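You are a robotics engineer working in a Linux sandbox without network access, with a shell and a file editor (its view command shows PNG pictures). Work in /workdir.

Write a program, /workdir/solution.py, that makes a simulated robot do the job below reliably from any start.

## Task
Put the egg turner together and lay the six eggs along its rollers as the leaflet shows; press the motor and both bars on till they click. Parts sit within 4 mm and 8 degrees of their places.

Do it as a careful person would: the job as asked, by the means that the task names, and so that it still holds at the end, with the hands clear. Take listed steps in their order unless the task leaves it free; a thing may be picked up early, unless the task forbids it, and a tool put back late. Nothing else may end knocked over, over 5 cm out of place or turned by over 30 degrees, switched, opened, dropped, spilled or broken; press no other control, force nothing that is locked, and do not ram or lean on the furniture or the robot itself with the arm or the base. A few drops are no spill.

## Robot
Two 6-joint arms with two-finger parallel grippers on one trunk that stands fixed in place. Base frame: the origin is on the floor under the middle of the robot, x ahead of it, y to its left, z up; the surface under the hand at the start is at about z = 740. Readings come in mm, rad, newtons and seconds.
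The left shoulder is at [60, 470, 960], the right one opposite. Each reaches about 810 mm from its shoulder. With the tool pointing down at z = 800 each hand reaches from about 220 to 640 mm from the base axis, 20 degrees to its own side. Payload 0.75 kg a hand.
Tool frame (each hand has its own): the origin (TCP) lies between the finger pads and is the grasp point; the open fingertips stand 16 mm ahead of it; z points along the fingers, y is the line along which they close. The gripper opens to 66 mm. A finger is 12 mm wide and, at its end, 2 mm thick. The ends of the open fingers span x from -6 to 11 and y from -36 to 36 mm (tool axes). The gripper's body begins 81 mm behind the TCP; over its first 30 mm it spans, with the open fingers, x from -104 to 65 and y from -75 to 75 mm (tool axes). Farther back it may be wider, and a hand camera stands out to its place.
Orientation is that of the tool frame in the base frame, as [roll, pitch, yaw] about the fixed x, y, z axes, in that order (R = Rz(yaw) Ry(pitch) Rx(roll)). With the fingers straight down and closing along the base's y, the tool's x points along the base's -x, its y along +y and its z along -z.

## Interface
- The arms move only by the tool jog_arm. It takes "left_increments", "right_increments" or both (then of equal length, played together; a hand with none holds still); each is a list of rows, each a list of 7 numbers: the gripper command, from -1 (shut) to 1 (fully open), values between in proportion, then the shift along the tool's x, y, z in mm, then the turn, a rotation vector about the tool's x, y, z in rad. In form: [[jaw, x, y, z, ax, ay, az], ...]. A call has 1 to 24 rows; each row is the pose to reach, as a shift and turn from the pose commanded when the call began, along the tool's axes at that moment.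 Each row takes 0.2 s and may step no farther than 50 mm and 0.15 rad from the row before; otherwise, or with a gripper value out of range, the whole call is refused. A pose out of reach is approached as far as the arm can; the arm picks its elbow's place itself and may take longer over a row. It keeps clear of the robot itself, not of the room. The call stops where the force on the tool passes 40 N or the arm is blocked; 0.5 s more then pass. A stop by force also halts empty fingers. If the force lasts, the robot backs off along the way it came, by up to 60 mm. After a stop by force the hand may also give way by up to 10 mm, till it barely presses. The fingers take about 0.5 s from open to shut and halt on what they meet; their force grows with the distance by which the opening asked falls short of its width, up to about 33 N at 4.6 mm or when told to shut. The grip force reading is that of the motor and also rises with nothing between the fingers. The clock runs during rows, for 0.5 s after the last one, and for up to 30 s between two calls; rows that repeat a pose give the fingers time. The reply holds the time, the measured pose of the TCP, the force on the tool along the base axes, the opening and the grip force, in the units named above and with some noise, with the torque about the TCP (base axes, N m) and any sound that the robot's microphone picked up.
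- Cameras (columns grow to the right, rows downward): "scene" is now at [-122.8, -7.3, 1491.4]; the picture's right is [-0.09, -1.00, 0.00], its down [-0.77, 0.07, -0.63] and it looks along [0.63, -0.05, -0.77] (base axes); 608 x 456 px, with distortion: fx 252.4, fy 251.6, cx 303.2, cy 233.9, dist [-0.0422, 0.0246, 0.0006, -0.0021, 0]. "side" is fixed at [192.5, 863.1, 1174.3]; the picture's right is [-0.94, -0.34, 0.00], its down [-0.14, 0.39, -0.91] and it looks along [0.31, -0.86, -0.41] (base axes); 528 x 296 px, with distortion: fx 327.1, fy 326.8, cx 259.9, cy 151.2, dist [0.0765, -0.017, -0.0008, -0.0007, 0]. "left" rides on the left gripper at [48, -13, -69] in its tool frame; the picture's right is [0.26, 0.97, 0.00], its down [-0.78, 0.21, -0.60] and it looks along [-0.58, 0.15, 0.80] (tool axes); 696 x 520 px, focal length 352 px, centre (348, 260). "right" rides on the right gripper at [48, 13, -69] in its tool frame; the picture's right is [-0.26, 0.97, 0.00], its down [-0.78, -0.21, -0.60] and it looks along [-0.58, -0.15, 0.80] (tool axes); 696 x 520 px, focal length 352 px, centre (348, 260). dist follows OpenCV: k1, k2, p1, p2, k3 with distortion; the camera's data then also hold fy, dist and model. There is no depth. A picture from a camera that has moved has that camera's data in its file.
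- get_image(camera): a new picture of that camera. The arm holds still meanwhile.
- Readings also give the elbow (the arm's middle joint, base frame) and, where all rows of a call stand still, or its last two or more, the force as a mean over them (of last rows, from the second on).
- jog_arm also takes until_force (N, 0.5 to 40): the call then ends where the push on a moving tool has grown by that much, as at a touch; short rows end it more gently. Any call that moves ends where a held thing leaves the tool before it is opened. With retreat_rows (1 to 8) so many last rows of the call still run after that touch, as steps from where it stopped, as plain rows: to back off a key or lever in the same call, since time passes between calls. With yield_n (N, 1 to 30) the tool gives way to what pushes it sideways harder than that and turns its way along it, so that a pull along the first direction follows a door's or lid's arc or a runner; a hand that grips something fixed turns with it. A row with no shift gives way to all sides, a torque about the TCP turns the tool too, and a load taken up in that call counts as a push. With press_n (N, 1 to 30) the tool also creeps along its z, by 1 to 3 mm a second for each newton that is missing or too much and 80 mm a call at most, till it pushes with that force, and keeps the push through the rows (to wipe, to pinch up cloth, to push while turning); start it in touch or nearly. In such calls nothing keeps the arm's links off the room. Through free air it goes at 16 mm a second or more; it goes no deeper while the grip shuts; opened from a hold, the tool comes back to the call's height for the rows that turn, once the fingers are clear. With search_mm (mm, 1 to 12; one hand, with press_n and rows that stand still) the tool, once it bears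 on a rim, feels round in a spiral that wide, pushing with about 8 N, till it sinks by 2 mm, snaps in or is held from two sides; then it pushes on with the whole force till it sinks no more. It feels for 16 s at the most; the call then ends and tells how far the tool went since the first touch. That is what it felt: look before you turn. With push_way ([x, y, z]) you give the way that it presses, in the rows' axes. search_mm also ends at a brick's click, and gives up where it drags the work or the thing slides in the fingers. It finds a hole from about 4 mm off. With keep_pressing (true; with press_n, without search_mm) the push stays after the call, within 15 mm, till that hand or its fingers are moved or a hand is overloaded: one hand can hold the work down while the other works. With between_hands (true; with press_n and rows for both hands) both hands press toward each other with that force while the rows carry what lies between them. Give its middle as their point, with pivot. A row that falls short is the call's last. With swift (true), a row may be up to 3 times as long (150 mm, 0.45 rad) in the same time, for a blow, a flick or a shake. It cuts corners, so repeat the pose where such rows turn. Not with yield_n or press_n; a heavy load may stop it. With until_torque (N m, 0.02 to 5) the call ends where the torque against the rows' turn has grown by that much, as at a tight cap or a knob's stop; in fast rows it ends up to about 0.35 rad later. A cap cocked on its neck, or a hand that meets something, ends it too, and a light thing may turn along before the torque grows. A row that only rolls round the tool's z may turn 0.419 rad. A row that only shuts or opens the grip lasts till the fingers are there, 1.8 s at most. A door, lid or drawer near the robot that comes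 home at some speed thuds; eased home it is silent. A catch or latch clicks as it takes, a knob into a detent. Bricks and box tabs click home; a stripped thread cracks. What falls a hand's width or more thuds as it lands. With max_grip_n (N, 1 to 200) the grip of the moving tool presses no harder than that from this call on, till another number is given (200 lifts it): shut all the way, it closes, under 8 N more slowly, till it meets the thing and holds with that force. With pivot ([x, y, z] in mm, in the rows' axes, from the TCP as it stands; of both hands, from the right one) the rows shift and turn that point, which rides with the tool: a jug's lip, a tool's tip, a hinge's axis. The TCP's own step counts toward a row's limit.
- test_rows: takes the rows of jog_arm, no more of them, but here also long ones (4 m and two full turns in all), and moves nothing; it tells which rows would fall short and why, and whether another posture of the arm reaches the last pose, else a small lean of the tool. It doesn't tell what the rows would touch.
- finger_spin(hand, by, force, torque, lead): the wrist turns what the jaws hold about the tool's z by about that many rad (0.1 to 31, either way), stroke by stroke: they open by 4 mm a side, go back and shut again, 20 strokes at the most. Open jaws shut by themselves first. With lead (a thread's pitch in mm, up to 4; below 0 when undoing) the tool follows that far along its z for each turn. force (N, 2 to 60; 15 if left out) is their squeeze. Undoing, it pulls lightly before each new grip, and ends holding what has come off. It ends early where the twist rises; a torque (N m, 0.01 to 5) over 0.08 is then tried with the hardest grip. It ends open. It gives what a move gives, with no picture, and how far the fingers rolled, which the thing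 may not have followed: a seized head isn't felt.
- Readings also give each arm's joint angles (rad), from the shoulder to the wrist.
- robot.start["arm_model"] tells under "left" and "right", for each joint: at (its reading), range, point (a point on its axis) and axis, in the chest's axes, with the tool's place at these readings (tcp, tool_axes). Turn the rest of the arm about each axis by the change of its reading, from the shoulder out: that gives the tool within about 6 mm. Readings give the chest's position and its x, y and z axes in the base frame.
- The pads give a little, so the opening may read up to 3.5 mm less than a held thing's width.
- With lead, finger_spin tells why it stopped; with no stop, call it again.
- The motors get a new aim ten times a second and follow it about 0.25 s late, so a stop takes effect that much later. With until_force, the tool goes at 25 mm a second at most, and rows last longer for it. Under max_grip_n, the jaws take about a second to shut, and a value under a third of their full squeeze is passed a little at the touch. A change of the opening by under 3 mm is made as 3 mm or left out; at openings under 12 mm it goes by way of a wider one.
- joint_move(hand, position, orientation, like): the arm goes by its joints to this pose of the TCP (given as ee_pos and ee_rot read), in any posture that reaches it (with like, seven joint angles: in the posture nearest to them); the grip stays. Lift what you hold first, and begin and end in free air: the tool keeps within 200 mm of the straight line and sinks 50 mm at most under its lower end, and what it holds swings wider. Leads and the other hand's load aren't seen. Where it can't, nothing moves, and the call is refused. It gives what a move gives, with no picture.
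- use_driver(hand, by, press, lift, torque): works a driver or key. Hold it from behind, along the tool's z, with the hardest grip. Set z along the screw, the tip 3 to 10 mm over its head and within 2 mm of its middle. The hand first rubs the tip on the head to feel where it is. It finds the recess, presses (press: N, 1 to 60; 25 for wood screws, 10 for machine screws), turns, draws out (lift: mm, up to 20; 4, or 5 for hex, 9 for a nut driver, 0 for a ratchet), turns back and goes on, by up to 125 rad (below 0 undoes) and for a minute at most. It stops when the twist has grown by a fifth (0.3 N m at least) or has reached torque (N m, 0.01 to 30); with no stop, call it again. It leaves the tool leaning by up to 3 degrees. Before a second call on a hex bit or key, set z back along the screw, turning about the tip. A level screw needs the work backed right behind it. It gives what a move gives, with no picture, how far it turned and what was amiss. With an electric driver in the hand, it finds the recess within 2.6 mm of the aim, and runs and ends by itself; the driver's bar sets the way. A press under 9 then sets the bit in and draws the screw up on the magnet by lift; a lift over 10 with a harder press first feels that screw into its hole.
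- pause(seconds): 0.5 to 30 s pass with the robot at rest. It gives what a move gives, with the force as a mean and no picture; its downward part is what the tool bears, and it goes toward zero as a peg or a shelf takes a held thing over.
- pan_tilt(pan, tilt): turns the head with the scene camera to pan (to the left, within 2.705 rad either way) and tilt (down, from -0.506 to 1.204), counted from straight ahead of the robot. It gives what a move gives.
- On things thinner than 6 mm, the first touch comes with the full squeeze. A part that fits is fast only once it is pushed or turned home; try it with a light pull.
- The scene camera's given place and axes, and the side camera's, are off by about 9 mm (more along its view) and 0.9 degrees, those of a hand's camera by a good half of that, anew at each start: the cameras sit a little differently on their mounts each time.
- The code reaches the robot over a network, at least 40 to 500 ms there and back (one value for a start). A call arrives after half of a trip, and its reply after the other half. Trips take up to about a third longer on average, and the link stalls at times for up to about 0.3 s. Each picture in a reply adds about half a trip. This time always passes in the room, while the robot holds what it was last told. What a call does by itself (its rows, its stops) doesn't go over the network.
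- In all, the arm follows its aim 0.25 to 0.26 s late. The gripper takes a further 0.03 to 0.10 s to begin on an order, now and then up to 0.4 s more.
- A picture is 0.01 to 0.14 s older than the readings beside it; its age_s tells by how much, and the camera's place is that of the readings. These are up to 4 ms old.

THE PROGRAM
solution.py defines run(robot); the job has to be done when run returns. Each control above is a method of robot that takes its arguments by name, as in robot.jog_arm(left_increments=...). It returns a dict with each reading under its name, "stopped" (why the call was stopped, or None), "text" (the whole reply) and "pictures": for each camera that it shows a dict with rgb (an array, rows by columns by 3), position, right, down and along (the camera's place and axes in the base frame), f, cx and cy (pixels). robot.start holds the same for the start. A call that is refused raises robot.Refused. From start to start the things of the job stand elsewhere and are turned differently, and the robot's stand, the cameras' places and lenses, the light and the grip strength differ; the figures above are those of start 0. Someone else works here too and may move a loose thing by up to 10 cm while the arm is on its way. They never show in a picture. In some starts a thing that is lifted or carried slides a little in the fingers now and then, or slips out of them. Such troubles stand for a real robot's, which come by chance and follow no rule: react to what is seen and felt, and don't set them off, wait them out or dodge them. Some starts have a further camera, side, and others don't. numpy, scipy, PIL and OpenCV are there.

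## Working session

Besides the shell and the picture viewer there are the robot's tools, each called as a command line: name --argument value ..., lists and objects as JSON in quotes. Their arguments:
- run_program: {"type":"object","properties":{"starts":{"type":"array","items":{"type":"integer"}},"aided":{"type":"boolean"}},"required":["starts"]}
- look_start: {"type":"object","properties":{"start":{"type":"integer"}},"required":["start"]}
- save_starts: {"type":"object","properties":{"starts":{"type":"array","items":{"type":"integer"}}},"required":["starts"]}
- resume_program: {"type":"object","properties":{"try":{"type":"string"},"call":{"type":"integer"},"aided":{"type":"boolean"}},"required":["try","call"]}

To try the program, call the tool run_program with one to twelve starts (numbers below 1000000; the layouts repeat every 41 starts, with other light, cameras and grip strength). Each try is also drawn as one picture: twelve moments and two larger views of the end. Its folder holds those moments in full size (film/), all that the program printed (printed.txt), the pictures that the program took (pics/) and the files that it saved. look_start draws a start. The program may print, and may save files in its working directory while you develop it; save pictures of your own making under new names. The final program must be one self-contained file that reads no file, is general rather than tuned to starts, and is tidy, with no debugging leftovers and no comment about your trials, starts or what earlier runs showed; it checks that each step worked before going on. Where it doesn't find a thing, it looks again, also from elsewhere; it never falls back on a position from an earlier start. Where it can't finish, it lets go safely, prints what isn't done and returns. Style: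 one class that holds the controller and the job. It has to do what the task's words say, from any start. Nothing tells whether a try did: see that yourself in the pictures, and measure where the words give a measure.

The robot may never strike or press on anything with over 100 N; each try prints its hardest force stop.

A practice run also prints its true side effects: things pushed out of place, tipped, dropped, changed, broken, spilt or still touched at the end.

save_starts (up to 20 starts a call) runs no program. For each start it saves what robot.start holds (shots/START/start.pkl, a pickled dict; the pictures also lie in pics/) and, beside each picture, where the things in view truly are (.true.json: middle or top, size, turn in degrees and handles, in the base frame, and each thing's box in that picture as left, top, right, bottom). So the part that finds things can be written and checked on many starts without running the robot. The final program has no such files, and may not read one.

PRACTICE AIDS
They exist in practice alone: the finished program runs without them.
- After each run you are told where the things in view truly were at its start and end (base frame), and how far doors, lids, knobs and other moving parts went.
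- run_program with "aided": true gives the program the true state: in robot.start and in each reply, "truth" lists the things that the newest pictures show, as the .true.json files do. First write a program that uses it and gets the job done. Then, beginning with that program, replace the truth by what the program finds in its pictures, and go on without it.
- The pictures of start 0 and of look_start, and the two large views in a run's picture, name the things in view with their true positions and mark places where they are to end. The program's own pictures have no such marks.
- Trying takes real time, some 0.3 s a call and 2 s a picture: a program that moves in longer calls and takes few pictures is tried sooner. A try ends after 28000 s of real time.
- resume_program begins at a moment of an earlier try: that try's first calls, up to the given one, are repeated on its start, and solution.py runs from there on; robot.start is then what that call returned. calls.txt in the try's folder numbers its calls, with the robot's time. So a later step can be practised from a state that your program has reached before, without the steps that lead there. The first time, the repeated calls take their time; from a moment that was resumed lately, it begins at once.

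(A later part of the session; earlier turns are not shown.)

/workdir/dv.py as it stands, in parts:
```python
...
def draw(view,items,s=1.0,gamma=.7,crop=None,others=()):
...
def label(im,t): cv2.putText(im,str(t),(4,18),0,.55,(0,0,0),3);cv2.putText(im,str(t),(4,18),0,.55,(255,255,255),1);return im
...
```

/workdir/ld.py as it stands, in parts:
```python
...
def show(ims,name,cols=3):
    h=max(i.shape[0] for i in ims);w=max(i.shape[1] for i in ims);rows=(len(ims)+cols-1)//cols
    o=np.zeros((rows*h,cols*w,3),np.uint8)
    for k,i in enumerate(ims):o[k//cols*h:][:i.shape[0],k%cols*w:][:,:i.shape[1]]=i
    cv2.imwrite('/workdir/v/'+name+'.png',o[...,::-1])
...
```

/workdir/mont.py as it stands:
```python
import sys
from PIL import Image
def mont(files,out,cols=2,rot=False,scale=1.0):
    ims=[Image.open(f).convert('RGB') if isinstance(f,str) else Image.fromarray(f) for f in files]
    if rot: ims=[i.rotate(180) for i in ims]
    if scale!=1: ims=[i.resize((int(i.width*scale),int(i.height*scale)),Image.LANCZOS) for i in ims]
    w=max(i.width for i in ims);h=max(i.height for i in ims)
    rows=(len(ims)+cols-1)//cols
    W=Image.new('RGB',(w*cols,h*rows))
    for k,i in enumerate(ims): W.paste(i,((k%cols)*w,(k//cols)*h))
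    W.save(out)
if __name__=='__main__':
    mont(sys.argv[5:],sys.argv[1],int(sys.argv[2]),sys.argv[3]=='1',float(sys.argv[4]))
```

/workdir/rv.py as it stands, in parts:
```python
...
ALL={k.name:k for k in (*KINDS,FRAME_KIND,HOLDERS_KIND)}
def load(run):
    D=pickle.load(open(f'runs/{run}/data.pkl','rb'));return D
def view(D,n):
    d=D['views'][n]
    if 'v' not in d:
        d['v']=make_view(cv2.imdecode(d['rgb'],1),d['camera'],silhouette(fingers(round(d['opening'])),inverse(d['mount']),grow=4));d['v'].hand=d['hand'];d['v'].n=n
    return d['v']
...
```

```bash
cd /workdir && cat src/m_arm.py
```

```text
# ---------------------------------------------------------------- controller and job

def leaning(tilt, toward, heading):
    """Tool axes: fingers down with the camera's side toward heading, then tilted toward an azimuth."""
    return spin(np.array([np.sin(toward), -np.cos(toward), 0]) * tilt) @ spin(Z * heading) @ np.diag([1.0, -1, -1])


ATTITUDES = np.array([pose(axes=leaning(*np.radians(angles))) for angles in product(
    range(0, 46, 9), range(0, 360, 30), range(0, 360, 15)) if angles[0] or not angles[1]])
CLEAR_HEIGHT = TABLE + 125
STIFFNESS = np.array([300e3, 250e3, 250e3, 80e3, 80e3, 80e3])  # N mm a rad


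class Trouble(Exception):
    """A step did not work out."""


class EggTurner:
    def __init__(self, robot):
        self.robot = robot
        self.arms = {hand: Record(zero=np.zeros(6), mount=MOUNT[hand], sense=np.zeros(6), learned=np.zeros((2, 6)),
                                  jaw=1.0, held=None, command=None) for hand in HANDS}
        self.frame = None
        self.things, self.tall = [], np.zeros(CELLS.shape[:2], np.float32)
        self.sounds = ""
        self.take_readings(robot.start)

    # ------------------------------------------------------------ moving

    def take_readings(self, reply):
        for hand, arm in self.arms.items():
            axes = Rotation.from_euler("xyz", reply[f"{hand}_ee_rot"]).as_matrix()
            arm.read = backward(hand, pose(reply[f"{hand}_ee_pos"], axes))
            arm.opening = reply[f"{hand}_grip_width"]
            arm.force = np.array(reply.get(f"{hand}_mean force", reply[f"{hand}_ft_force"]))

    def tool(self, hand):
        """Where the tool truly is."""
        return forward(hand, self.arms[hand].read + self.arms[hand].zero)

    def take_command(self, hand):
        """Make the commanded pose a known one by a short joint move in free air."""
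        arm = self.arms[hand]
        joints = arm.read - np.eye(6)[1] * 0.04
        at = forward(hand, joints)
        self.take_readings(self.robot.joint_move(
            hand=hand, position=at[:3, 3].tolist(), orientation=Rotation.from_matrix(at[:3, :3]).as_euler("xyz").tolist(),
            like=np.insert(joints, 2, 0).tolist()))
        arm.command = joints

    def play(self, hand, commands, **options):
        """Send joint commands as rows of tool poses. Returns whether they all ran."""
        arm = self.arms[hand]
        rows = []
        for start, end in zip([arm.command, *commands], commands):
            end = np.clip(end, LOWEST, HIGHEST)
            start = rows[-1] if rows else start
            step = jacobian(hand, (start + end) / 2) @ (end - start)
            count = int(max(np.linalg.norm(step[:3]) / 44, np.linalg.norm(step[3:]) / 0.135, np.abs(end - start).max() / 0.2))
            rows += list(np.linspace(start, end, count + 2)[1:])
        for batch in np.array_split(rows, (len(rows) + 23) // 24):
            back = inverse(forward(hand, arm.command))
            steps = [back @ forward(hand, joints) for joints in batch]
            increments = [[arm.jaw, *step[:3, 3].tolist(), *turn_of(step).tolist()] for step in steps]
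            reply = self.robot.jog_arm(**{f"{hand}_increments": increments}, **options)
            self.take_readings(reply)
            self.sounds += reply["text"].lower()
            arm.command = arm.read.copy() if reply["stopped"] else batch[-1]
            if reply["stopped"]:
                return False
        return True

    def follow(self, hand, path, touch=False):
        """Follow true joint angles, allowing for sag and friction, and learn from where the arm comes to rest."""
        arm = self.arms[hand]
        last, commands = arm.read, []

        def command_for(joints):
            share = (arm.sense + 1) / 2
            return joints - lag(hand, joints, arm.sense) - share * arm.learned[1] - (1 - share) * arm.learned[0]

        path = np.array(path) - arm.zero
        arm.sense = arm.sense * [0, 1, 0, 0, 0, 0]
        sense = np.clip(arm.sense + (path[min(2, len(path) - 1)] - last) / SOFTNESS, -1, 1)
        if abs(sense[1] - arm.sense[1]) > 1:
            arm.sense = sense * [0, 1, 0, 0, 0, 0]
            commands.append(command_for(last))
        for joints in path:
            arm.sense = np.clip(arm.sense + (joints - last) / SOFTNESS, -1, 1)
            commands.append(command_for(joints))
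            last = joints
        if not self.play(hand, commands + commands[-1:]):
            raise Trouble(f"the {hand} arm was stopped")
        if not touch:
            miss = np.clip(arm.read - last, -0.012, 0.012) * 0.35
            miss[1] *= abs(arm.sense[1]) > 0.9
            arm.learned = np.clip(arm.learned + miss * np.array([1 - arm.sense, 1 + arm.sense]) / 2, -0.02, 0.02)

    def glide(self, hand, target, speed=12.0, touch=False):
        """Move in a straight line, by at most speed mm a row, and slow down at the end."""
        start = self.tool(hand)
        step = offset(start, target)
        length = max(np.linalg.norm(step[:3]), 150 * np.linalg.norm(step[3:]), 0.01)
        left = [0.0]
        while left[-1] + min(speed, 1.2 + 0.5 * left[-1]) < length:
            left.append(left[-1] + min(speed, 1.2 + 0.5 * left[-1]))
        path = backward(hand, np.array([nudged(start, step * (1 - rest / length)) for rest in left[::-1]]))
        if np.isnan(path).any():
            raise Trouble(f"the {hand} arm cannot reach that far")
        self.follow(hand, path, touch)

    def travel(self, hand, target):
        """Swing through free air to a pose, never sinking below the straight line."""
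        arm = self.arms[hand]
        start, end = arm.read + arm.zero, backward(hand, target)
        count = int(np.abs(end - start) @ [14, 10, 8, 5, 5, 6]) + 3
        shares = np.linspace(0, 1, count + 1)[1:]
        shares = 0.4 * shares + 0.6 * (1 - np.cos(np.pi * shares)) / 2
        path = []
        for share, height in zip(shares, np.interp(shares, (0, 1), (self.tool(hand)[2, 3], target[2, 3]))):
            joints = start + (end - start) * share
            at = forward(hand, joints)
            raised = backward(hand, shifted(at, Z * max(height - at[2, 3], 0)))
            path.append(joints if np.isnan(raised).any() else raised)
        arm.learned *= 0.8
        self.follow(hand, path)

    def rise(self, hand, height):
        """Lift straight up, drawing in toward the shoulder where the arm is too short for that."""
        now = self.tool(hand)
        if now[2, 3] < height - 5:
            self.glide(hand, self.above(hand, now, height), speed=20)

    @staticmethod
    def above(hand, at, height):
        at = shifted(at, Z * max(height - at[2, 3], 0))
        inward = unit((SHOULDER[hand] - at[:3, 3]) * [1, 1, 0])
        for _ in range(60):
            if backward(hand, at)[2] > 0.4:
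                break
            at = shifted(at, inward * 3)
        return at

    def ground(self, *without):
        without = [*without, *(arm.held.thing for arm in self.arms.values() if arm.held)]
        return Ground(self.tall, [thing for thing in self.things if all(thing is not other for other in without)])

    def bulk(self, hand):
        """Points on the gripper and on what it holds, in the tool's axes."""
        arm = self.arms[hand]
        finger = np.r_[FINGER_END[::3], FINGER_REST] + Y * arm.opening / 2
        load = [apply(arm.held.at, arm.held.thing.kind.skin)] if arm.held else []
        return np.concatenate([BODY, finger, finger * [1, -1, 1], *load])

    def swing(self, hand, target, height):
        """Go to a pose at no less than a height on the way, and over the top of all that is known."""
        arm = self.arms[hand]
        target = self.above(hand, target, 0)
        poses = np.array([forward(hand, q) for q in np.linspace(arm.read + arm.zero, backward(hand, target), 50)])
        height = max(height, (poses[:, 2, 3] + self.ground().lift(poses, self.bulk(hand), 8)).max() + 8)
        self.rise(hand, height)
        self.travel(hand, self.above(hand, target, height))
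        if target[2, 3] < height - 1:
            self.glide(hand, target, speed=20)

    def go(self, hand, target):
        self.park(HANDS[hand == "left"])
        self.swing(hand, target, CLEAR_HEIGHT)

    def park(self, hand):
        rest = pose((300, np.sign(SHOULDER[hand][1]) * 500, TABLE + 250), leaning(0, 0, np.pi))
        if np.linalg.norm(self.tool(hand)[:3, 3] - rest[:3, 3]) > 60:
            self.swing(hand, rest, CLEAR_HEIGHT)

    def line_up(self, hand, target, points, tolerance):
        """Come down toward a pose in short stages, till points on the tool rest close enough to their plumb lines."""
        for attempt in range(10):
            height = (4.5, 3, 1.5, 0)[attempt % 4]
            if attempt and height == 4.5:
                self.glide(hand, shifted(target, Z * 10))
            self.glide(hand, shifted(target, Z * height))
            misses = (apply(self.tool(hand), points) - apply(target, points))[:, :2]
            if np.linalg.norm(misses, axis=1).max() < tolerance * (1 + attempt / 8):
                break

    def lower(self, hand, target):
        """Go straight down to a pose. Returns how far the tool stays above it."""
        self.glide(hand, target, speed=5, touch=True)
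        if 0.7 < self.tool(hand)[2, 3] - target[2, 3] < 3:
            self.glide(hand, shifted(target, Z * (target[2, 3] - self.tool(hand)[2, 3])), touch=True)
        return self.tool(hand)[2, 3] - target[2, 3]

    def set_jaws(self, hand, opening, force=200):
        arm = self.arms[hand]
        arm.jaw = float(2 * min(opening, FULL_OPENING) / FULL_OPENING - 1)
        self.play(hand, [arm.command], max_grip_n=force)

    # ------------------------------------------------------------ looking

    def look(self, hand):
        arm = self.arms[hand]
        picture = self.robot.get_image(camera=hand)["pictures"][hand]
        axes = Rotation.from_matrix(np.c_[picture["right"], picture["down"], picture["along"]]).as_matrix()
        arm.read = backward(hand, pose(picture["position"], axes) @ inverse(MOUNT[hand]))
        blocked = silhouette(fingers(round(arm.opening)), inverse(arm.mount), grow=4)
        view = make_view(picture["rgb"], self.tool(hand) @ arm.mount, blocked)
        view.hand, view.read = hand, arm.read
        if arm.held:
            arm.held.thing.at = self.tool(hand) @ arm.held.at
        return view

    def vantage(self, hand, target, away, wish):
        """A tool pose near the wished attitude from which the target shows above the fingers."""
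        spot = apply(self.arms[hand].mount, unit(np.array([0, -0.42, 1])) * away)
        tools = ATTITUDES.copy()
        tools[:, :3, 3] = target - ATTITUDES[:, :3, :3] @ spot
        tools[:, 2, 3] = np.maximum(tools[:, 2, 3], CLEAR_HEIGHT)
        cost = strain(hand, tools) + 3 * (3 - np.einsum("nij,ij->n", tools[:, :3, :3], wish))
        if not np.isfinite(cost.min()):
            nearer = target + 20 * unit((SHOULDER[hand] - target) * [1, 1, 0])
            return self.vantage(hand, nearer, away, wish)
        return tools[cost.argmin()]

    # ------------------------------------------------------------ calibration

    def calibrate_mount(self, hand, views):
        """Find how the camera sits on the gripper from where it sees the open fingers."""
        model, found = fingers(round(self.arms[hand].opening)), []
        loose = (5, 5, 6, 0.006, 0.006, 0.006)
        for view in views:
            bare = make_view(view.rgb, MOUNT[hand])
            starts = [np.eye(4), *(pose(way * 7) for way in (X, -X, Z, -Z))] if not found else [found[-1].at]
            tries = [fit(model, start, [bare], loose, (40, 20, 10), colour="finger", prior=np.eye(4)).at
                     for start in starts] + starts
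            best = max((fit(model, at, [bare], loose, (10, 5, 3), prior=np.eye(4)) for at in tries), key=lambda r: r.score)
            if best.score > 0.8:
                found.append(best)
        if found:
            self.arms[hand].mount = inverse(screw(np.median([offset(np.eye(4), r.at) for r in found], 0))) @ MOUNT[hand]
        return bool(found)

    @staticmethod
    def find_frame(view, near=None):
        """Fit the frame to a picture from afar, starting at its yellow patch and at an earlier guess."""
        starts = [] if near is None else [near]
        for patch in blobs(view, "yellow", 6000)[:1]:
            corners = on_plane(view, cv2.convexHull(patch.astype(np.float32))[:, 0], TABLE + 15)
            starts.append(pose([*(corners.min(0) + corners.max(0))[:2] / 2, TABLE]))
        results = [Record(score=0, at=near)]
        for start in starts:
            rough = fit(FRAME, start, [view], (25, 25, 15, 0.1, 0.1, 0.1), (80, 60, 40, 20, 10), colour="yellow")
            results.append(fit(FRAME, rough.at, [view], (10, 10, 10, 0.05, 0.05, 0.05), (8, 4, 3)))
        return max(results, key=lambda r: r.score)

    def solve_arms(self, sightings):
        """Find the joints' zero errors and the frame's place that agree with all sightings of the frame."""
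        def frame_at(values):
            return pose((*values[12:14], TABLE), spin(Z * values[14]))

        def misses(values):
            out = [values[:12] / 0.05, values[14:] / 0.03]
            for hand, read, seen, weight in sightings:
                camera = forward(hand, read + values[6 * HANDS.index(hand):][:6]) @ self.arms[hand].mount
                out.append(weight @ offset(frame_at(values), camera @ seen))
            return np.concatenate(out)

        start = np.r_[self.arms["left"].zero, self.arms["right"].zero, self.frame[:2, 3], 0]
        values = least_squares(misses, start, loss="soft_l1", x_scale="jac").x
        self.arms["left"].zero, self.arms["right"].zero, self.frame = values[:6], values[6:12], frame_at(values)

    def calibrate(self):
        """Let each hand look at the frame from several sides, and correct its readings by what it sees."""
        sightings = []
        for hand in HANDS:
            self.take_command(hand)
        for hand in HANDS[::-1]:
            side, views, good = np.sign(SHOULDER[hand][1]), [], 0
            for shift in (0, 150, -150):
                self.go(hand, self.vantage(hand, np.array([470, side * 40 + shift, TABLE]), 340, leaning(0, 0, side * 1.9)))
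                views.append(self.look(hand))
                if self.calibrate_mount(hand, views):
                    views[-1].camera = self.tool(hand) @ self.arms[hand].mount
                    views[-1].blocked = silhouette(fingers(FULL_OPENING), inverse(self.arms[hand].mount), grow=4)
                found = self.find_frame(views[-1], self.frame)
                if found.at is not None:
                    self.frame = self.frame if sightings else pose((*found.at[:2, 3], TABLE))
                    break
            else:
                raise Trouble("the frame is not to be seen")
            stations = ((330, 0, 0, 110), (300, 20, -60, 180), (230, 20, 0, 45), (200, 25, -100, 120),
                        (210, 0, 0, 200), (190, 30, -20, 150), (280, 10, 0, 70), (260, 10, -60, 150))
            for away, tilt, toward, heading in stations:
                wish = leaning(*np.radians([tilt, side * toward, side * heading]))
                self.go(hand, self.vantage(hand, self.frame[:3, 3] + Y * side * (330 - away) / 3, away, wish))
                view = self.look(hand)
                views.append(view)
                found = self.find_frame(view, self.frame)
                if found.score > 0.68:
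                    spread = np.linalg.inv(found.information) + np.diag([0.3] * 3 + [0.001] * 3) ** 2
                    sightings.append((hand, view.read, inverse(view.camera) @ found.at,
                                      np.linalg.cholesky(np.linalg.inv(spread)).T))
                    self.solve_arms(sightings)
                    good += 1
                if good == 6:
                    break
            if good < 3 or not self.calibrate_mount(hand, views):
                raise Trouble(f"the {hand} camera could not be calibrated")
            self.solve_arms(sightings)
```

```bash
cd /workdir && cat src/n_job.py src/z_run.py devhook.py build.py lg.sh rv.py; ls runs
```

```text
    # ------------------------------------------------------------ keeping track of things

    def others(self, thing):
        return near([other for other in self.things if other is not thing], thing.kind, thing.at)

    def set_frame(self, at):
        """Move the frame, and all that is seated in it."""
        frame = self.things[0]
        change = at @ inverse(frame.at)
        for thing in self.things:
            if thing.seat is not None:
                thing.at = change @ thing.at
        frame.at = self.frame = at

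    def survey(self):
        """Look down on the whole table and find every part that is not yet seated."""
        views = []
        spots = [self.frame[:3, 3] + [35, 120 * k, 0] for k in range(-4, 6)]
        for hand in HANDS:
            side = np.sign(SHOULDER[hand][1])
            self.set_jaws(hand, FULL_OPENING)
            for spot in sorted((spot for spot in spots if side * spot[1] > -70), key=lambda spot: side * spot[1]):
                self.go(hand, self.vantage(hand, spot, 370, leaning(0.25, side * np.pi / 2, side * np.pi / 2)))
                views.append(self.look(hand))
        x, y = self.frame[:2, 3]
        self.tall = tall_things(views, x + 170)
        allowed = (self.tall == 0) & (CELLS[..., 0] > x - 240) & (np.abs(CELLS[..., 1] - y) < 680)
        self.things = [thing_of(FRAME_KIND, self.frame)]
        self.things += search(HOLDERS_KIND, 1, views, self.things, allowed)
        for own in (GEAR_BAR, FRONT_BAR, ROLLER, EGG, IDLER, MOTOR, THERMOMETER):
            self.things += search(own, len(own.seats), views, self.things, allowed)

    def see_frame(self, view):
        result = refit(FRAME_KIND, self.frame, [view], self.others(self.things[0]), 5, (0.01, 0.01, 0.02))
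        if result.score > 0.6 and result.count > 60:
            self.set_frame(result.at)
        return result.score > 0.6

    def see_part(self, thing, views, slack):
        """Refit a part. Its depth in the picture is least certain, so let it rest on what is under it."""
        own, others = thing.kind, self.others(thing)
        turns, axes = (0.01, 0.12, 0.15) if own.round else (0.01, 0.01, 0.1), upturned(own, thing.at)[:3, :3]
        result = refit(own, thing.at, views, others, slack, turns, axes)
        if result.score < 0.6 or result.count < 20:
            return False
        at = upturned(own, result.at)
        thing.seat = seat_of(own, at, self.frame)
        if thing.seat is None:
            shaken = np.array([shifted(at, (x, y, 0)) for x, y in product((-2, -1, 0, 1, 2), repeat=2)])
            rise = self.ground(thing).lift(shaken, own.skin, 0).min()
        else:
            rise = np.inf if own.clicks else (self.frame @ own.seats[thing.seat])[2, 3] - at[2, 3]
        if abs(rise) < 4.5:
            ray = views[-1].camera[:3, 3] - at[:3, 3]
            at = shifted(at, ray * rise / max(ray[2], 50))
            at = upturned(own, fit(own.model, at, views, (3, 3, 0.3, 0.01, 0.01, 0.1), (4, 3), others).at)
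        thing.at = at
        return True

    def see_around(self, thing, view):
        """Bring what lies round a part up to date."""
        def within(other, reach):
            return distance(other.kind.model.solids, apply(inverse(other.at), apply(thing.at, thing.kind.skin[::9])), reach).min() < reach

        frame, holders = self.things[:2]
        if within(frame, 50):
            self.see_frame(view)
        if within(holders, 50):
            result = refit(HOLDERS_KIND, holders.at, [view], self.others(holders), 4, (0.001, 0.001, 0.002))
            if result.score > 0.6 and result.count > 60:
                holders.at = result.at
        for other in self.things[2:]:
            if other is not thing and other.seat is None and within(other, 35):
                self.see_part(other, [view], 4)

    def see_held(self, hand, view):
        held, tool = self.arms[hand].held, self.tool(hand)
        result = refit(held.thing.kind, held.thing.at, [view], (), (3, 0.5, 3), (0.02, 0.1, 0.02), tool[:3, :3])
        if result.score > 0.5:
            held.thing.at, held.at = result.at, inverse(tool) @ result.at

    # ------------------------------------------------------------ taking and setting down

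    def pick(self, move):
        hand, thing, own, arm = move.hand, move.thing, move.thing.kind, self.arms[move.hand]
        self.set_jaws(hand, FULL_OPENING)
        hover = move.pick.tool @ pose(Z * -55)
        self.go(hand, shifted(hover, Z * max(headroom(self.ground(), hover[None], FULL_OPENING, 8, 8)[0] + 20, 0)))
        views = [self.look(hand)]
        if not self.see_part(thing, views, 6):
            raise Trouble(f"the {own.name} is not where it was")
        self.see_around(thing, views[0])
        move = best_move(thing, move.goal, self.ground(thing), [hand])
        if move.cost > FEASIBLE:
            raise Trouble(f"the {own.name} cannot be taken")
        thing.tried[move.grasp] += 1
        grip = inverse(thing.at) @ move.pick.tool
        clear = max(headroom(self.ground(), move.pick.tool[None], gap, 4, 4)[0] for gap in (0, 20, 40))
        self.swing(hand, shifted(move.pick.tool, Z * (clear + 9)), 0)
        views.append(self.look(hand))
        if not self.see_part(thing, views, 2):
            raise Trouble(f"the {own.name} is not where it was")
        tool = thing.at @ grip
        self.set_jaws(hand, move.pick.opening)
        self.line_up(hand, shifted(tool, Z * clear), PAD[None], 1.0)
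        if self.lower(hand, tool) > 3:
            raise Trouble(f"the fingers met something beside the {own.name}")
        miss = offset(np.eye(4), inverse(tool) @ self.tool(hand)) * [1, 0, 1, 0, 1, 0]
        self.set_jaws(hand, 0, own.force)
        if not -4.5 < arm.opening - own.grasps[move.grasp].width < 2.5:
            raise Trouble(f"the {own.name} is not in the fingers")
        arm.held = Record(thing=thing, at=inverse(grip @ screw(miss)), width=arm.opening)
        thing.seat, thing.pressed = None, False
        self.glide(hand, self.above(hand, self.tool(hand), self.tool(hand)[2, 3] + own.engage + 15), speed=8)
        return move

    def way_down(self, hand, goal):
        """How to have the tool so that what it holds is at a goal."""
        held = self.arms[hand].held
        own, grasp = held.thing.kind, Record(at=inverse(held.at), width=held.width)
        way = approaches(own, goal, hand, self.ground(), [grasp], (own.least_drop, own.most_drop))[0]
        if way.cost > FEASIBLE:
            raise Trouble(f"the {own.name} cannot be set down as it is held")
        return way

    def place(self, move):
        hand, thing, own, arm = move.hand, move.thing, move.thing.kind, self.arms[move.hand]
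        seat = inverse(self.frame) @ move.goal
        self.go(hand, shifted(self.way_down(hand, move.goal).tool, Z * (own.engage + 35)))
        view = self.look(hand)
        self.see_held(hand, view)
        if not self.see_frame(view):
            raise Trouble("the frame is not where it was")
        way = self.way_down(hand, self.frame @ seat)
        seat = inverse(self.frame) @ way.tool @ arm.held.at
        self.swing(hand, shifted(way.tool, Z * (own.engage + 9)), 0)
        view = self.look(hand)
        self.see_held(hand, view)
        if not self.see_frame(view):
            raise Trouble("the frame is not where it was")
        tool = self.frame @ seat @ inverse(arm.held.at)
        self.line_up(hand, shifted(tool, Z * (own.engage + 1)), apply(arm.held.at, own.skin), 0.7)
        self.lower(hand, shifted(tool, Z * way.lift))
        self.set_jaws(hand, way.opening)
        arm.held, thing.at = None, upturned(own, self.frame @ seat)
        self.glide(hand, self.above(hand, self.tool(hand), tool[2, 3] + 60), speed=8)
        self.set_jaws(hand, FULL_OPENING)
        view = self.look(hand)
        self.see_frame(view)
        self.see_part(thing, [view], 4)

    def press(self, thing):
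        """Push a part home with the shut fingertips till it clicks."""
        own = thing.kind
        spot = apply(thing.at, Z * own.model.corners[:, 2].max())
        tools = ATTITUDES.copy()
        tools[:, :3, 3] = spot - tools[:, :3, :3] @ PAD
        blocked = 10 * np.maximum(headroom(self.ground(), tools, 0, 2, 8) - 4, 0)
        costs = [strain(hand, tools) + (np.arccos(-tools[:, 2, 2]) / 0.4) ** 2 + blocked for hand in HANDS]
        side, k = np.unravel_index(np.argmin(costs), np.shape(costs))
        hand, arm = HANDS[side], self.arms[HANDS[side]]
        self.swing(hand, shifted(tools[k], Z * 35), 0) if np.linalg.norm(self.tool(hand)[:3, 3] - spot) < 120 else self.go(hand, shifted(tools[k], Z * 35))
        view = self.look(hand)
        self.see_frame(view)
        self.see_part(thing, [view], 3)
        tool = shifted(tools[k], apply(thing.at, Z * own.model.corners[:, 2].max()) - spot)
        self.set_jaws(hand, 0)
        self.glide(hand, shifted(tool, Z * 8))
        self.glide(hand, tool, speed=3, touch=True)
        start, rates = arm.command, jacobian(hand, arm.read + arm.zero)[2]
        self.sounds = ""
        for force in (6, 12, 18, 24, 30, 36):
            ran = self.play(hand, [start - rates * force / STIFFNESS] * 2)
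            thing.pressed = "click" in self.sounds
            if not ran:
                break
        self.play(hand, [start])
        self.glide(hand, self.above(hand, tool, tool[2, 3] + 50), speed=8)
        self.set_jaws(hand, FULL_OPENING)
        view = self.look(hand)
        self.see_frame(view)
        self.see_part(thing, [view], 4)

    # ------------------------------------------------------------ the job

    def fit_parts(self, own):
        for _ in range(3 * len(own.seats)):
            mine = [thing for thing in self.things if thing.kind is own]
            if sum(thing.seat is not None for thing in mine) == len(own.seats):
                break
            move = plan(own, self.things, self.frame, self.things[1].at, self.tall)
            self.place(self.pick(move))
            if own.clicks:
                self.press(move.thing)

    def work(self):
        self.calibrate()
        self.survey()
        for own in KINDS:
            self.fit_parts(own)
        for hand in HANDS:
            self.park(hand)


def run(robot):
    EggTurner(robot).work()
# ---- dev hook
import os, pickle, time, traceback, copy
np.set_printoptions(precision=1, suppress=True, linewidth=200)
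_ALL = {k.name: k for k in (*KINDS, FRAME_KIND, HOLDERS_KIND)}
_L = dict(calls=0, views=[], fits=[], t=0, log=open('log.txt', 'w'), depth=0)
def _log(*a): print('  ' * _L['depth'] + ' '.join(map(str, a)), file=_L['log'], flush=True)
class _Robot:
    def __init__(s, r): s.r = r; s.start = r.start; s.Refused = r.Refused
    def __getattr__(s, n):
        f = getattr(s.r, n)
        def g(**k):
            _L['calls'] += 1
            rep = f(**k); _L['t'] = rep.get('t', _L['t'])
            if n != 'get_image':
                h = 'left' if 'left_increments' in k or k.get('hand') == 'left' else 'right'
                lines = [l for l in rep['text'].split('\n') if not l.startswith(('t:', 'left', 'right', 'chest', 'head'))]
                _log('#%d' % _L['calls'], n, h[0], len(k.get(h + '_increments', ())), 'F', np.array(rep.get(h + '_mean force', rep[h + '_ft_force'])), 'w', rep[h + '_grip_width'], rep[h + '_grasp_force'], rep['stopped'] or '', ' | '.join(lines)[:300])
            return rep
        return g
def _things(e): return [dict(kind=t.kind.name, **{k: copy.deepcopy(v) for k, v in vars(t).items() if k not in ('kind', 'drawn')}) for t in e.things]
def _dump(e, name):
    st = {k: v for k, v in vars(e).items() if k not in ('robot', 'things', 'arms') and not callable(v)}
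    pickle.dump(dict(st=st, things=_things(e), arms={h: {k: v for k, v in vars(a).items() if k != 'held'} for h, a in e.arms.items()}, calls=_L['calls']), open(name, 'wb'))
def _restore(e, name):
    d = pickle.load(open(name, 'rb')); vars(e).update(d['st']); _L['calls'] = d['calls']
    e.things = []
    for t in d['things']:
        n = thing_of(_ALL[t['kind']], t['at']); vars(n).update({k: v for k, v in t.items() if k != 'kind' and not (k == 'tried' and len(v) != len(n.tried))}); e.things.append(n)
    for h, a in d['arms'].items(): vars(e.arms[h]).update(a)
def _short(x):
    if isinstance(x, np.ndarray) and x.shape == (4, 4): return '<%s t%d>' % (x[:3, 3], np.degrees(np.arccos(np.clip(-x[2, 2], -1, 1))))
    if isinstance(x, np.ndarray): return str(x) if x.size < 8 else 'arr'
    if isinstance(x, Record):
        if hasattr(x, 'grasp'): return 'move(%s %s %s g%d c%.1f pick%.1f o%.0f place%.1f l%.1f)' % (x.hand, _short(x.thing), x.goal[:3, 3], x.grasp, x.cost, x.pick.cost, x.pick.opening, x.place.cost, x.place.lift)
        if hasattr(x, 'kind'): return '%s%s' % (x.kind.name, x.at[:3, 3])
        if hasattr(x, 'rgb'): return 'V%d' % x.n
        if hasattr(x, 'name'): return x.name
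        if hasattr(x, 'tool'): return 'way(%s c%.1f o%.0f l%.1f)' % (_short(x.tool), x.cost, x.opening, x.lift)
        return 'rec'
    if isinstance(x, (list, tuple)): return '[' + ','.join(map(_short, x)) + ']'
    return '%.2f' % x if isinstance(x, float) else str(x)
def _trace(name):
    f = getattr(EggTurner, name)
    def g(s, *a, **k):
        _log(name, *map(_short, a), '(t=%.0f)' % _L['t'] if _L['depth'] < 2 else '')
        _L['depth'] += 1
        try:
            r = f(s, *a, **k)
            if name in ('glide', 'travel'): d = offset(a[1], s.tool(a[0])); _log('miss', d[:3], d[3:] * 1000)
            elif r is not None: _log('->', _short(r))
            return r
        except Trouble as t:
            _log('!!', t); raise
        finally: _L['depth'] -= 1
    setattr(EggTurner, name, g)
for _n, _f in list(vars(EggTurner).items()):
    if callable(_f) and not isinstance(_f, staticmethod) and _n not in ('__init__', 'take_readings', 'tool', 'play', 'follow', 'ground', 'bulk', 'others', 'look', 'vantage', 'solve_arms', 'calibrate_mount', 'park', 'rise', 'set_frame', 'swing', 'go'): _trace(_n)
_look = EggTurner.look
def _look2(s, hand):
    v = _look(s, hand); v.n = len(_L['views']); a = s.arms[hand]
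    _L['views'].append(dict(hand=hand, camera=v.camera, mount=a.mount, opening=a.opening, rgb=cv2.imencode('.png', v.rgb)[1], things=_things(s), read=v.read, call=_L['calls'], held=a.held and a.held.thing.kind.name))
    _log('look V%d' % v.n); return v
EggTurner.look = _look2
_refit = refit
def refit(own, at, views, others, *a, **k):
    r = _refit(own, at, views, others, *a, **k); d = offset(at, r.at)
    names = {id(x.model): n for n, x in _ALL.items()}
    _L['fits'].append(dict(kind=own.name, start=at, at=r.at, views=[v.n for v in views], score=r.score, count=r.count, args=a, others=[(names[id(m)], p) for m, p in others]))
    _log('refit F%d' % (len(_L['fits']) - 1), own.name, 'V%d' % views[-1].n, 's%.2f n%d' % (r.score, r.count), d[:3], np.degrees(d[3:])); return r
refit.__wrapped__ = _refit
_plan = plan
def plan(own, things, *a):
    e = _L['e']; _dump(e, 'state%d.pkl' % _L['calls'])
    m = _plan(own, things, *a); _log('PLAN at call', _L['calls'], own.name, _short(m)); return m
def run(robot):
    e = _L['e'] = EggTurner(_Robot(robot)); t0 = time.process_time()
    try:
        if os.path.exists('/workdir/resume.txt'):
            _restore(e, open('/workdir/resume.txt').read().strip()); e.calibrate = lambda: None
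            _survey = e.survey; n = [0]
            def sv(*a, **k):
                n[0] += 1
                if n[0] > 1: return _survey(*a, **k)
            e.survey = sv
        e.work()
    except Exception:
        _log(traceback.format_exc()); print(traceback.format_exc()[-250:])
    finally:
        print('calls', _L['calls'], 'views', len(_L['views']), 't', _L['t'], 'cpu %.0f' % (time.process_time() - t0))
        pickle.dump(dict(views=_L['views'], fits=_L['fits'], things=_things(e)), open('data.pkl', 'wb'))
import glob,sys
def text(): return ''.join(open(f).read() for f in sorted(glob.glob('/workdir/src/*.py')))
open('/workdir/lib.py','w').write(text())
if len(sys.argv)>1:
    t=text()
    if sys.argv[1]=='dev': t+='\n\n'+open('/workdir/devhook.py').read()
    open('/workdir/solution.py','w').write(t)
#!/bin/bash
# lg.sh run [from-plan-call] : compact log
f=runs/$1/log.txt
if [ -n "$2" ]; then sed -n "/PLAN at call $2 /,\$p" $f; else cat $f; fi | sed 's/^ *//' | awk -v Q="$Q" '
/^#/ { if ($0 ~ /(stop|click|thud|left the|sound|block)/ || J) print; next}
/^set_jaws/ {J=0; if ($3=="0") J=1; next}
/^(glide|travel)/ {J=0; g=$1; next}
/^miss/ {if (Q=="") printf "%s %s; ", substr(g,1,1), $0; next}
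/^(see_|-> True|look)/ {J=0; next}
{J=0; print}' | sed 's/miss //g; s/  */ /g; s/\[ /[/g' | cut -c1-${W:-230}
from dv import *
from ld import show,gam
import sys
ALL={k.name:k for k in (*KINDS,FRAME_KIND,HOLDERS_KIND)}
def load(run):
    D=pickle.load(open(f'runs/{run}/data.pkl','rb'));return D
def view(D,n):
    d=D['views'][n]
    if 'v' not in d:
        d['v']=make_view(cv2.imdecode(d['rgb'],1),d['camera'],silhouette(fingers(round(d['opening'])),inverse(d['mount']),grow=4));d['v'].hand=d['hand'];d['v'].n=n
    return d['v']
def fitim(D,k,s=None,crop=400,at=None):
    f=D['fits'][k];v=view(D,f['views'][-1]);own=ALL[f['kind']];at=f['at'] if at is None else at
    size=np.linalg.norm(own.model.corners-own.middle,axis=1).max()*2.4*352/np.linalg.norm(v.camera[:3,3]-at[:3,3])
    s=s or float(np.clip(crop/size,crop/520,3))
    return label(draw(v,[(own.model,at)],s,.7,crop,[(ALL[n].model,p) for n,p in f['others']]),'F%d V%d %.2f'%(k,f['views'][-1],f['score']))
if __name__=='__main__':
    D=load(sys.argv[1]);ims=[]
    for a in sys.argv[2:]:
        if a[0]=='V': ims.append(label(gam(view(D,int(a[1:])).rgb),a))
        else: ims.append(fitim(D,int(a[1:])))
    show(ims,'a',2 if any(a[0]=='V' for a in sys.argv[2:]) else 4)
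003_start0
004_start1
005_start2
006_start0
006_start4
007_start0
008_start0
009_start0
010_start15
010_start2
011_start0
011_start14
011_start19
011_start26
011_start29
011_start4
011_start7
011_start9
012_start0
013_start0
013_start4
014_start0
015_start0
016_start0
```

```bash
cd /workdir && ./lg.sh 016_start0 363 | grep -v "stops so far" | head -80; cat dv.py
```

```text
PLAN at call 363 wide bar move(right wide bar[312. -2.3 740.8] [529.9 -4. 785.8] g31 c2.1 pick0.5 o42 place1.2 l0.5)
pick move(right wide bar[312. -2.3 740.8] [529.9 -4. 785.8] g31 c2.1 pick0.5 o42 place1.2 l0.5) 
g [4.5 2.2 8.6] [22. -19.8 -2.4]; refit F78 wide bar V42 s1.00 n234 [-0. 1.2 1.1] [0. 0.4 -0.2]
refit F79 frame V42 s0.66 n248 [1. -0.6 0.2] [0. -0.7 -0.2]
refit F80 holders V42 s0.00 n0 [0. 0. 0.] [0. 0. 0.]
t [5.3 4.7 9.1] [17.7 -22.2 -0.4]; refit F81 wide bar V43 s0.98 n479 [-0. 0.3 0.8] [0.3 0.6 -0. ]
line_up right <[310.5 -30.1 772.2] t19> [[3.5 0. 16. ]] 1.00 
g [0.9 -0.2 1. ] [1.8 -3.6 -4. ]; lower right <[310.5 -30.1 760.8] t19> 
g [2.5 1.7 3.7] [6.2 -9.2 -1.5]; -> 0.88
g [2.4 0.7 5.3] [4.4 -16.7 7.4]; -> move(right wide bar[311.7 -1.4 740.7] [529.9 -4. 785.8] g31 c2.0 pick0.4 o42 place1.2 l0.5)
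place move(right wide bar[311.7 -1.4 740.7] [529.9 -4. 785.8] g31 c2.0 pick0.4 o42 place1.2 l0.5) 
way_down right <[529.9 -4. 785.8] t179> 
-> way(<[529.5 -30.9 806.8] t20> c1.3 o41 l0.5)
g [0.2 0.6 3.9] [6.6 -1.7 6.6]; refit F82 wide bar V44 s0.96 n179 [-0.3 -0.6 0.4] [0.3 0.1 0.5]
refit F83 frame V44 s0.88 n141 [-1.7 1.8 0. ] [0.1 0.3 0.2]
way_down right <[528.4 -2.1 785.5] t179> 
-> way(<[528.2 -28.3 806.1] t20> c1.6 o41 l0.5)
t [2. 1.8 6.8] [5.9 -13.6 5.5]; refit F84 wide bar V45 s0.98 n177 [0. 0.3 0. ] [-0.1 -0. 0. ]
refit F85 frame V45 s0.94 n72 [0.3 -0.4 0.4] [0.2 0.1 0.1]
line_up right <[528.7 -29.2 819.2] t20> arr 0.70 
g [0.1 0.1 -3. ] [-3. 1.7 -2.8]; lower right <[528.7 -29.2 806.7] t20> 
g [1.7 2.1 9.9] [18.8 -5.5 -4.9]; -> 9.87
refit F86 frame V46 s0.89 n196 [0.2 -1.1 -1.2] [-0. 0.3 0. ]
refit F87 wide bar V46 s0.96 n273 [1.7 1.9 9.7] [-0.1 -0.3 -0.5]
press wide bar[530.6 -0.6 795.5] 
g [-0.4 1. -2.6] [-3.3 3.5 -1.5]; refit F88 frame V47 s0.84 n180 [0.6 2.1 0.2] [-0.3 -0.1 -0.4]
refit F89 wide bar V47 s0.97 n226 [0.9 -0.2 0.8] [0.4 0.8 0.1]
refit F90 frame V48 s0.82 n196 [0.1 0.1 -0.1] [-0. 0.1 0.2]
refit F91 wide bar V48 s0.67 n184 [5.9 3. -7.7] [0.4 -0. -0.5]
PLAN at call 412 wide bar move(left wide bar[536. 1.7 792.6] [530.4 -2.2 785.2] g33 c2.1 pick0.8 o42 place0.8 l0.5)
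pick move(left wide bar[536. 1.7 792.6] [530.4 -2.2 785.2] g33 c2.1 pick0.8 o42 place0.8 l0.5) 
g [1.6 -0.9 13.1] [-14.8 -23.1 -0.5]; refit F92 wide bar V49 s0.63 n160 [5.8 -3.9 -6.7] [-0.7 0.2 -3.8]
refit F93 frame V49 s0.88 n233 [-0.6 -2. 0.9] [-0.3 -0.2 -0.1]
refit F94 holders V49 s0.78 n699 [3.3 0.4 -0.5] [0. -0. 0.1]
t [2.2 -2.4 12.2] [-13.4 -13.7 7.9]; refit F95 wide bar V50 s0.53 n373 [1.2 -3.9 4.4] [-0.5 -0.7 -0.2]
-> False
!! the wide bar is not where it was
!! the wide bar is not where it was
!! the wide bar is not where it was
Traceback (most recent call last):
File "solution.py", line 1574, in run
e.work()
~~~~~~^^
File "solution.py", line 1537, in g
r = f(s, *a, **k)
File "solution.py", line 1481, in work
self.fit_parts(own)
~~~~~~~~~~~~~~^^^^^
File "solution.py", line 1537, in g
r = f(s, *a, **k)
File "solution.py", line 1473, in fit_parts
self.place(self.pick(move))
~~~~~~~~~^^^^^^
File "solution.py", line 1537, in g
r = f(s, *a, **k)
File "solution.py", line 1383, in pick
raise Trouble(f"the {own.name} is not where it was")
<run_path>.Trouble: the wide bar is not where it was

import pickle,numpy as np,cv2,time
from lib import *
from mont import mont
np.set_printoptions(precision=2,suppress=True,linewidth=170)
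def draw(view,items,s=1.0,gamma=.7,crop=None,others=()):
    im=cv2.resize((255*(view.rgb/255.)**gamma).astype(np.uint8),None,fx=s,fy=s,interpolation=cv2.INTER_CUBIC)
    allu=[]
    for m,at in items:
        l=contour(m,at,view,others,most=100000);u=(l.spots+.5)*s-.5;t=l.normals[:,::-1]*[1,-1];allu.append(u)
        for a,b in zip(u,t): cv2.line(im,tuple(np.round((a-b*1.2)*16).astype(int).tolist()),tuple(np.round((a+b*1.2)*16).astype(int).tolist()),(0,60,255) if im[int(a[1]),int(a[0])].sum()>250 else (0,255,255),1,cv2.LINE_AA,4)
    if crop:
        u=np.concatenate(allu); c=((u.min(0)+u.max(0))/2).astype(int) if len(u) else np.array([348*s,260*s],int)
        x=int(np.clip(c[0]-crop//2,0,im.shape[1]-crop));y=int(np.clip(c[1]-crop//2,0,im.shape[0]-crop));im=im[y:y+crop,x:x+crop]
    return np.ascontiguousarray(im)
def label(im,t): cv2.putText(im,str(t),(4,18),0,.55,(0,0,0),3);cv2.putText(im,str(t),(4,18),0,.55,(255,255,255),1);return im
def ba(make,g,free,obs,reach,its=3,prior=1.,loose=(30,30,30,.3,.3,.3),verbose=True):
    """obs: list of dict(view, at, key, pre=fn(g) optional, make optional). Observations with the same key share a pose correction (in camera axes)."""
    keys=sorted({o['key'] for o in obs});n=len(free)+6*len(keys);M=[]
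    cache={}
    def mod(o,k):
        kk=(o.get('arg'),k)
        if kk not in cache:
            gg=g if k is None else {**g,k:g[k]+1e-2}
            cache[kk]=make(gg,o['arg']) if 'arg' in o else make(gg)
        return cache[kk]
    for o in obs:
        v=o['view'];m=mod(o,None);l=contour(m,o['at'],v,o.get('others',()),most=2000)
        if len(l.index)<8: continue
        w,s=edge_profiles(v,l,reach);ah=apply(l.seen,l.points);J=[]
        P0=outline(m,l.eye)[0]
        for k in free:
            P=outline(mod(o,k),l.eye)[0]
            if len(P)!=len(P0): J.append(np.zeros(len(ah)));continue
            d=P[l.index]-l.points; d[np.linalg.norm(d,axis=1)>1.5]=0
            J.append(((pixels(apply(l.seen,l.points+d))-l.spots)*l.normals).sum(1)/1e-2)
        push=np.c_[l.normals,-(l.normals*ah[:,:2]).sum(1)/ah[:,2]]*FOCAL/ah[:,2:]
        J=np.c_[np.array(J).T.reshape(len(ah),-1),push,np.cross(ah-[0,0,100],push)]
        M.append((np.r_[np.arange(len(free)),len(free)+6*keys.index(o['key'])+np.arange(6)].astype(int),J,w,s,o))
    x=np.zeros(n);K=np.diag(np.r_[np.full(len(free),prior),np.tile(1/np.square(loose),len(keys))])
    for sp in np.geomspace(reach/1.6,max(reach/4,.8),8):
        H=K.copy();b=-K@x;sc=[]
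        for ix,J,w,s,o in M:
            now=J@x[ix];t,wt=matches(w,s,now,sp);H[np.ix_(ix,ix)]+=J.T@(J*wt[:,None]);b[ix]+=J.T@(wt*(t-now))
            o['score']=np.minimum((s*(np.abs(w-now[:,None])<1.3)).max(1)/.3,1).mean();sc.append(o['score'])
        x+=np.linalg.solve(H,b)
    for o in obs:
        d=x[len(free)+6*keys.index(o['key']):][:6];C=o['view'].camera@pose((0,0,100));o['at']=C@screw(d)@inverse(C)@o['at']
    g={**g,**{k:g[k]+x[i] for i,k in enumerate(free)}}
    if verbose:print(reach,round(np.mean(sc),3),{k:round(float(g[k]),2) for k in free})
    return g
MOUNT={'left':pose((49.5,-12.7,-69.9),Rotation.from_matrix(np.array([[.2565,.9666,0],[-.7753,.206,-.597],[-.5772,.153,.8022]]).T).as_matrix()),
'right':pose((48.3,13.2,-69.9),Rotation.from_matrix(np.array([[-.2552,.9669,0],[-.7758,-.2046,-.5969],[-.5771,-.1528,.8022]]).T).as_matrix())}
```

View /workdir/start0/pics/000_scene.png

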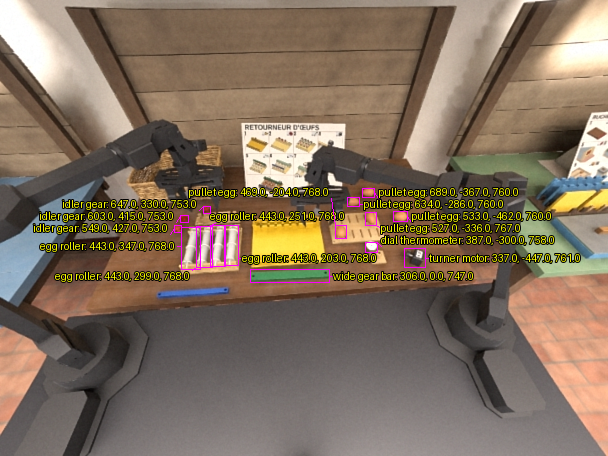

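```bash
cd /workdir && cat > ov.py <<'E'
from rv import *
# ov.py RUN V.. : overlay of frame + all things on views, large
D=load(sys.argv[1]);ims=[]
for a in sys.argv[2:]:
    n=int(a);v=view(D,n)
    fs=[f for f in D['fits'] if f['views'][-1]==n]
    items=[(ALL[f['kind']].model,f['at']) for f in fs if f['count']>0]
    ims.append(label(draw(v,items,1.3,.7,None,[(ALL[k].model,p) for f in fs[-1:] for k,p in f['others']]),'V%d'%n))
show(ims,'a',2)
E
python ov.py 016_start0 44 45 46 47; cat ld.py | head -30
```

```text
from dv import *
def load(path):
    D=pickle.load(open(path,'rb'));V=[]
    for d in D['views']:
        h=d['hand'];z,m=D['arms'][h]
        rgb=cv2.imdecode(d['rgb'],1)
        v=Record(rgb=rgb,camera=forward(h,d['read']+z)@m,hand=h,tag=d['tag'],opening=d['opening'],mount=m,other=d.get('other'),read=d['read'])
        V.append(v)
    return D,V
def full(v):
    w=make_view(v.rgb,v.camera,silhouette(fingers(round(v.opening)),inverse(v.mount),grow=4));w.hand=v.hand;w.tag=v.tag;w.mount=v.mount;w.opening=v.opening;return w
def show(ims,name,cols=3):
    h=max(i.shape[0] for i in ims);w=max(i.shape[1] for i in ims);rows=(len(ims)+cols-1)//cols
    o=np.zeros((rows*h,cols*w,3),np.uint8)
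    for k,i in enumerate(ims):o[k//cols*h:][:i.shape[0],k%cols*w:][:,:i.shape[1]]=i
    cv2.imwrite('/workdir/v/'+name+'.png',o[...,::-1])
def gam(r,g=.7): return (255*(r/255.)**g).astype(np.uint8)
def ba2(make,g,free,objs,reach,prior=.3,loose=(30,30,30,.3,.3,.3),verbose=True,vs=(.4,.002)):
    """objs: list of dict(at, views, others, loose). shared world pose, small per-view corrections"""
    nf=len(free);n=nf+sum(6+6*len(o['views']) for o in objs);M=[];ms=[make(g)]+[make({**g,k:g[k]+1e-2}) for k in free];K=[np.full(nf,prior)];p=nf
    for o in objs:
        o['ix']=p;p+=6;K.append(1/np.square(o.get('loose',loose)));o.setdefault('corr',[np.zeros(6) for v in o['views']])
        for v,c in zip(o['views'],o['corr']):
            K.append(1/np.square([vs[0]]*3+[vs[1]]*3));at=nudged(o['at'],c)
            l=contour(ms[0],at,v,o.get('others',()),most=2000);p+=6
            if len(l.index)<8: continue
            w,s=edge_profiles(v,l,reach);ah=apply(l.seen,l.points);J=[];P0=outline(ms[0],l.eye)[0]
            for m in ms[1:]:
                P=outline(m,l.eye)[0]
                if len(P)!=len(P0): J.append(np.zeros(len(ah)));continue
```

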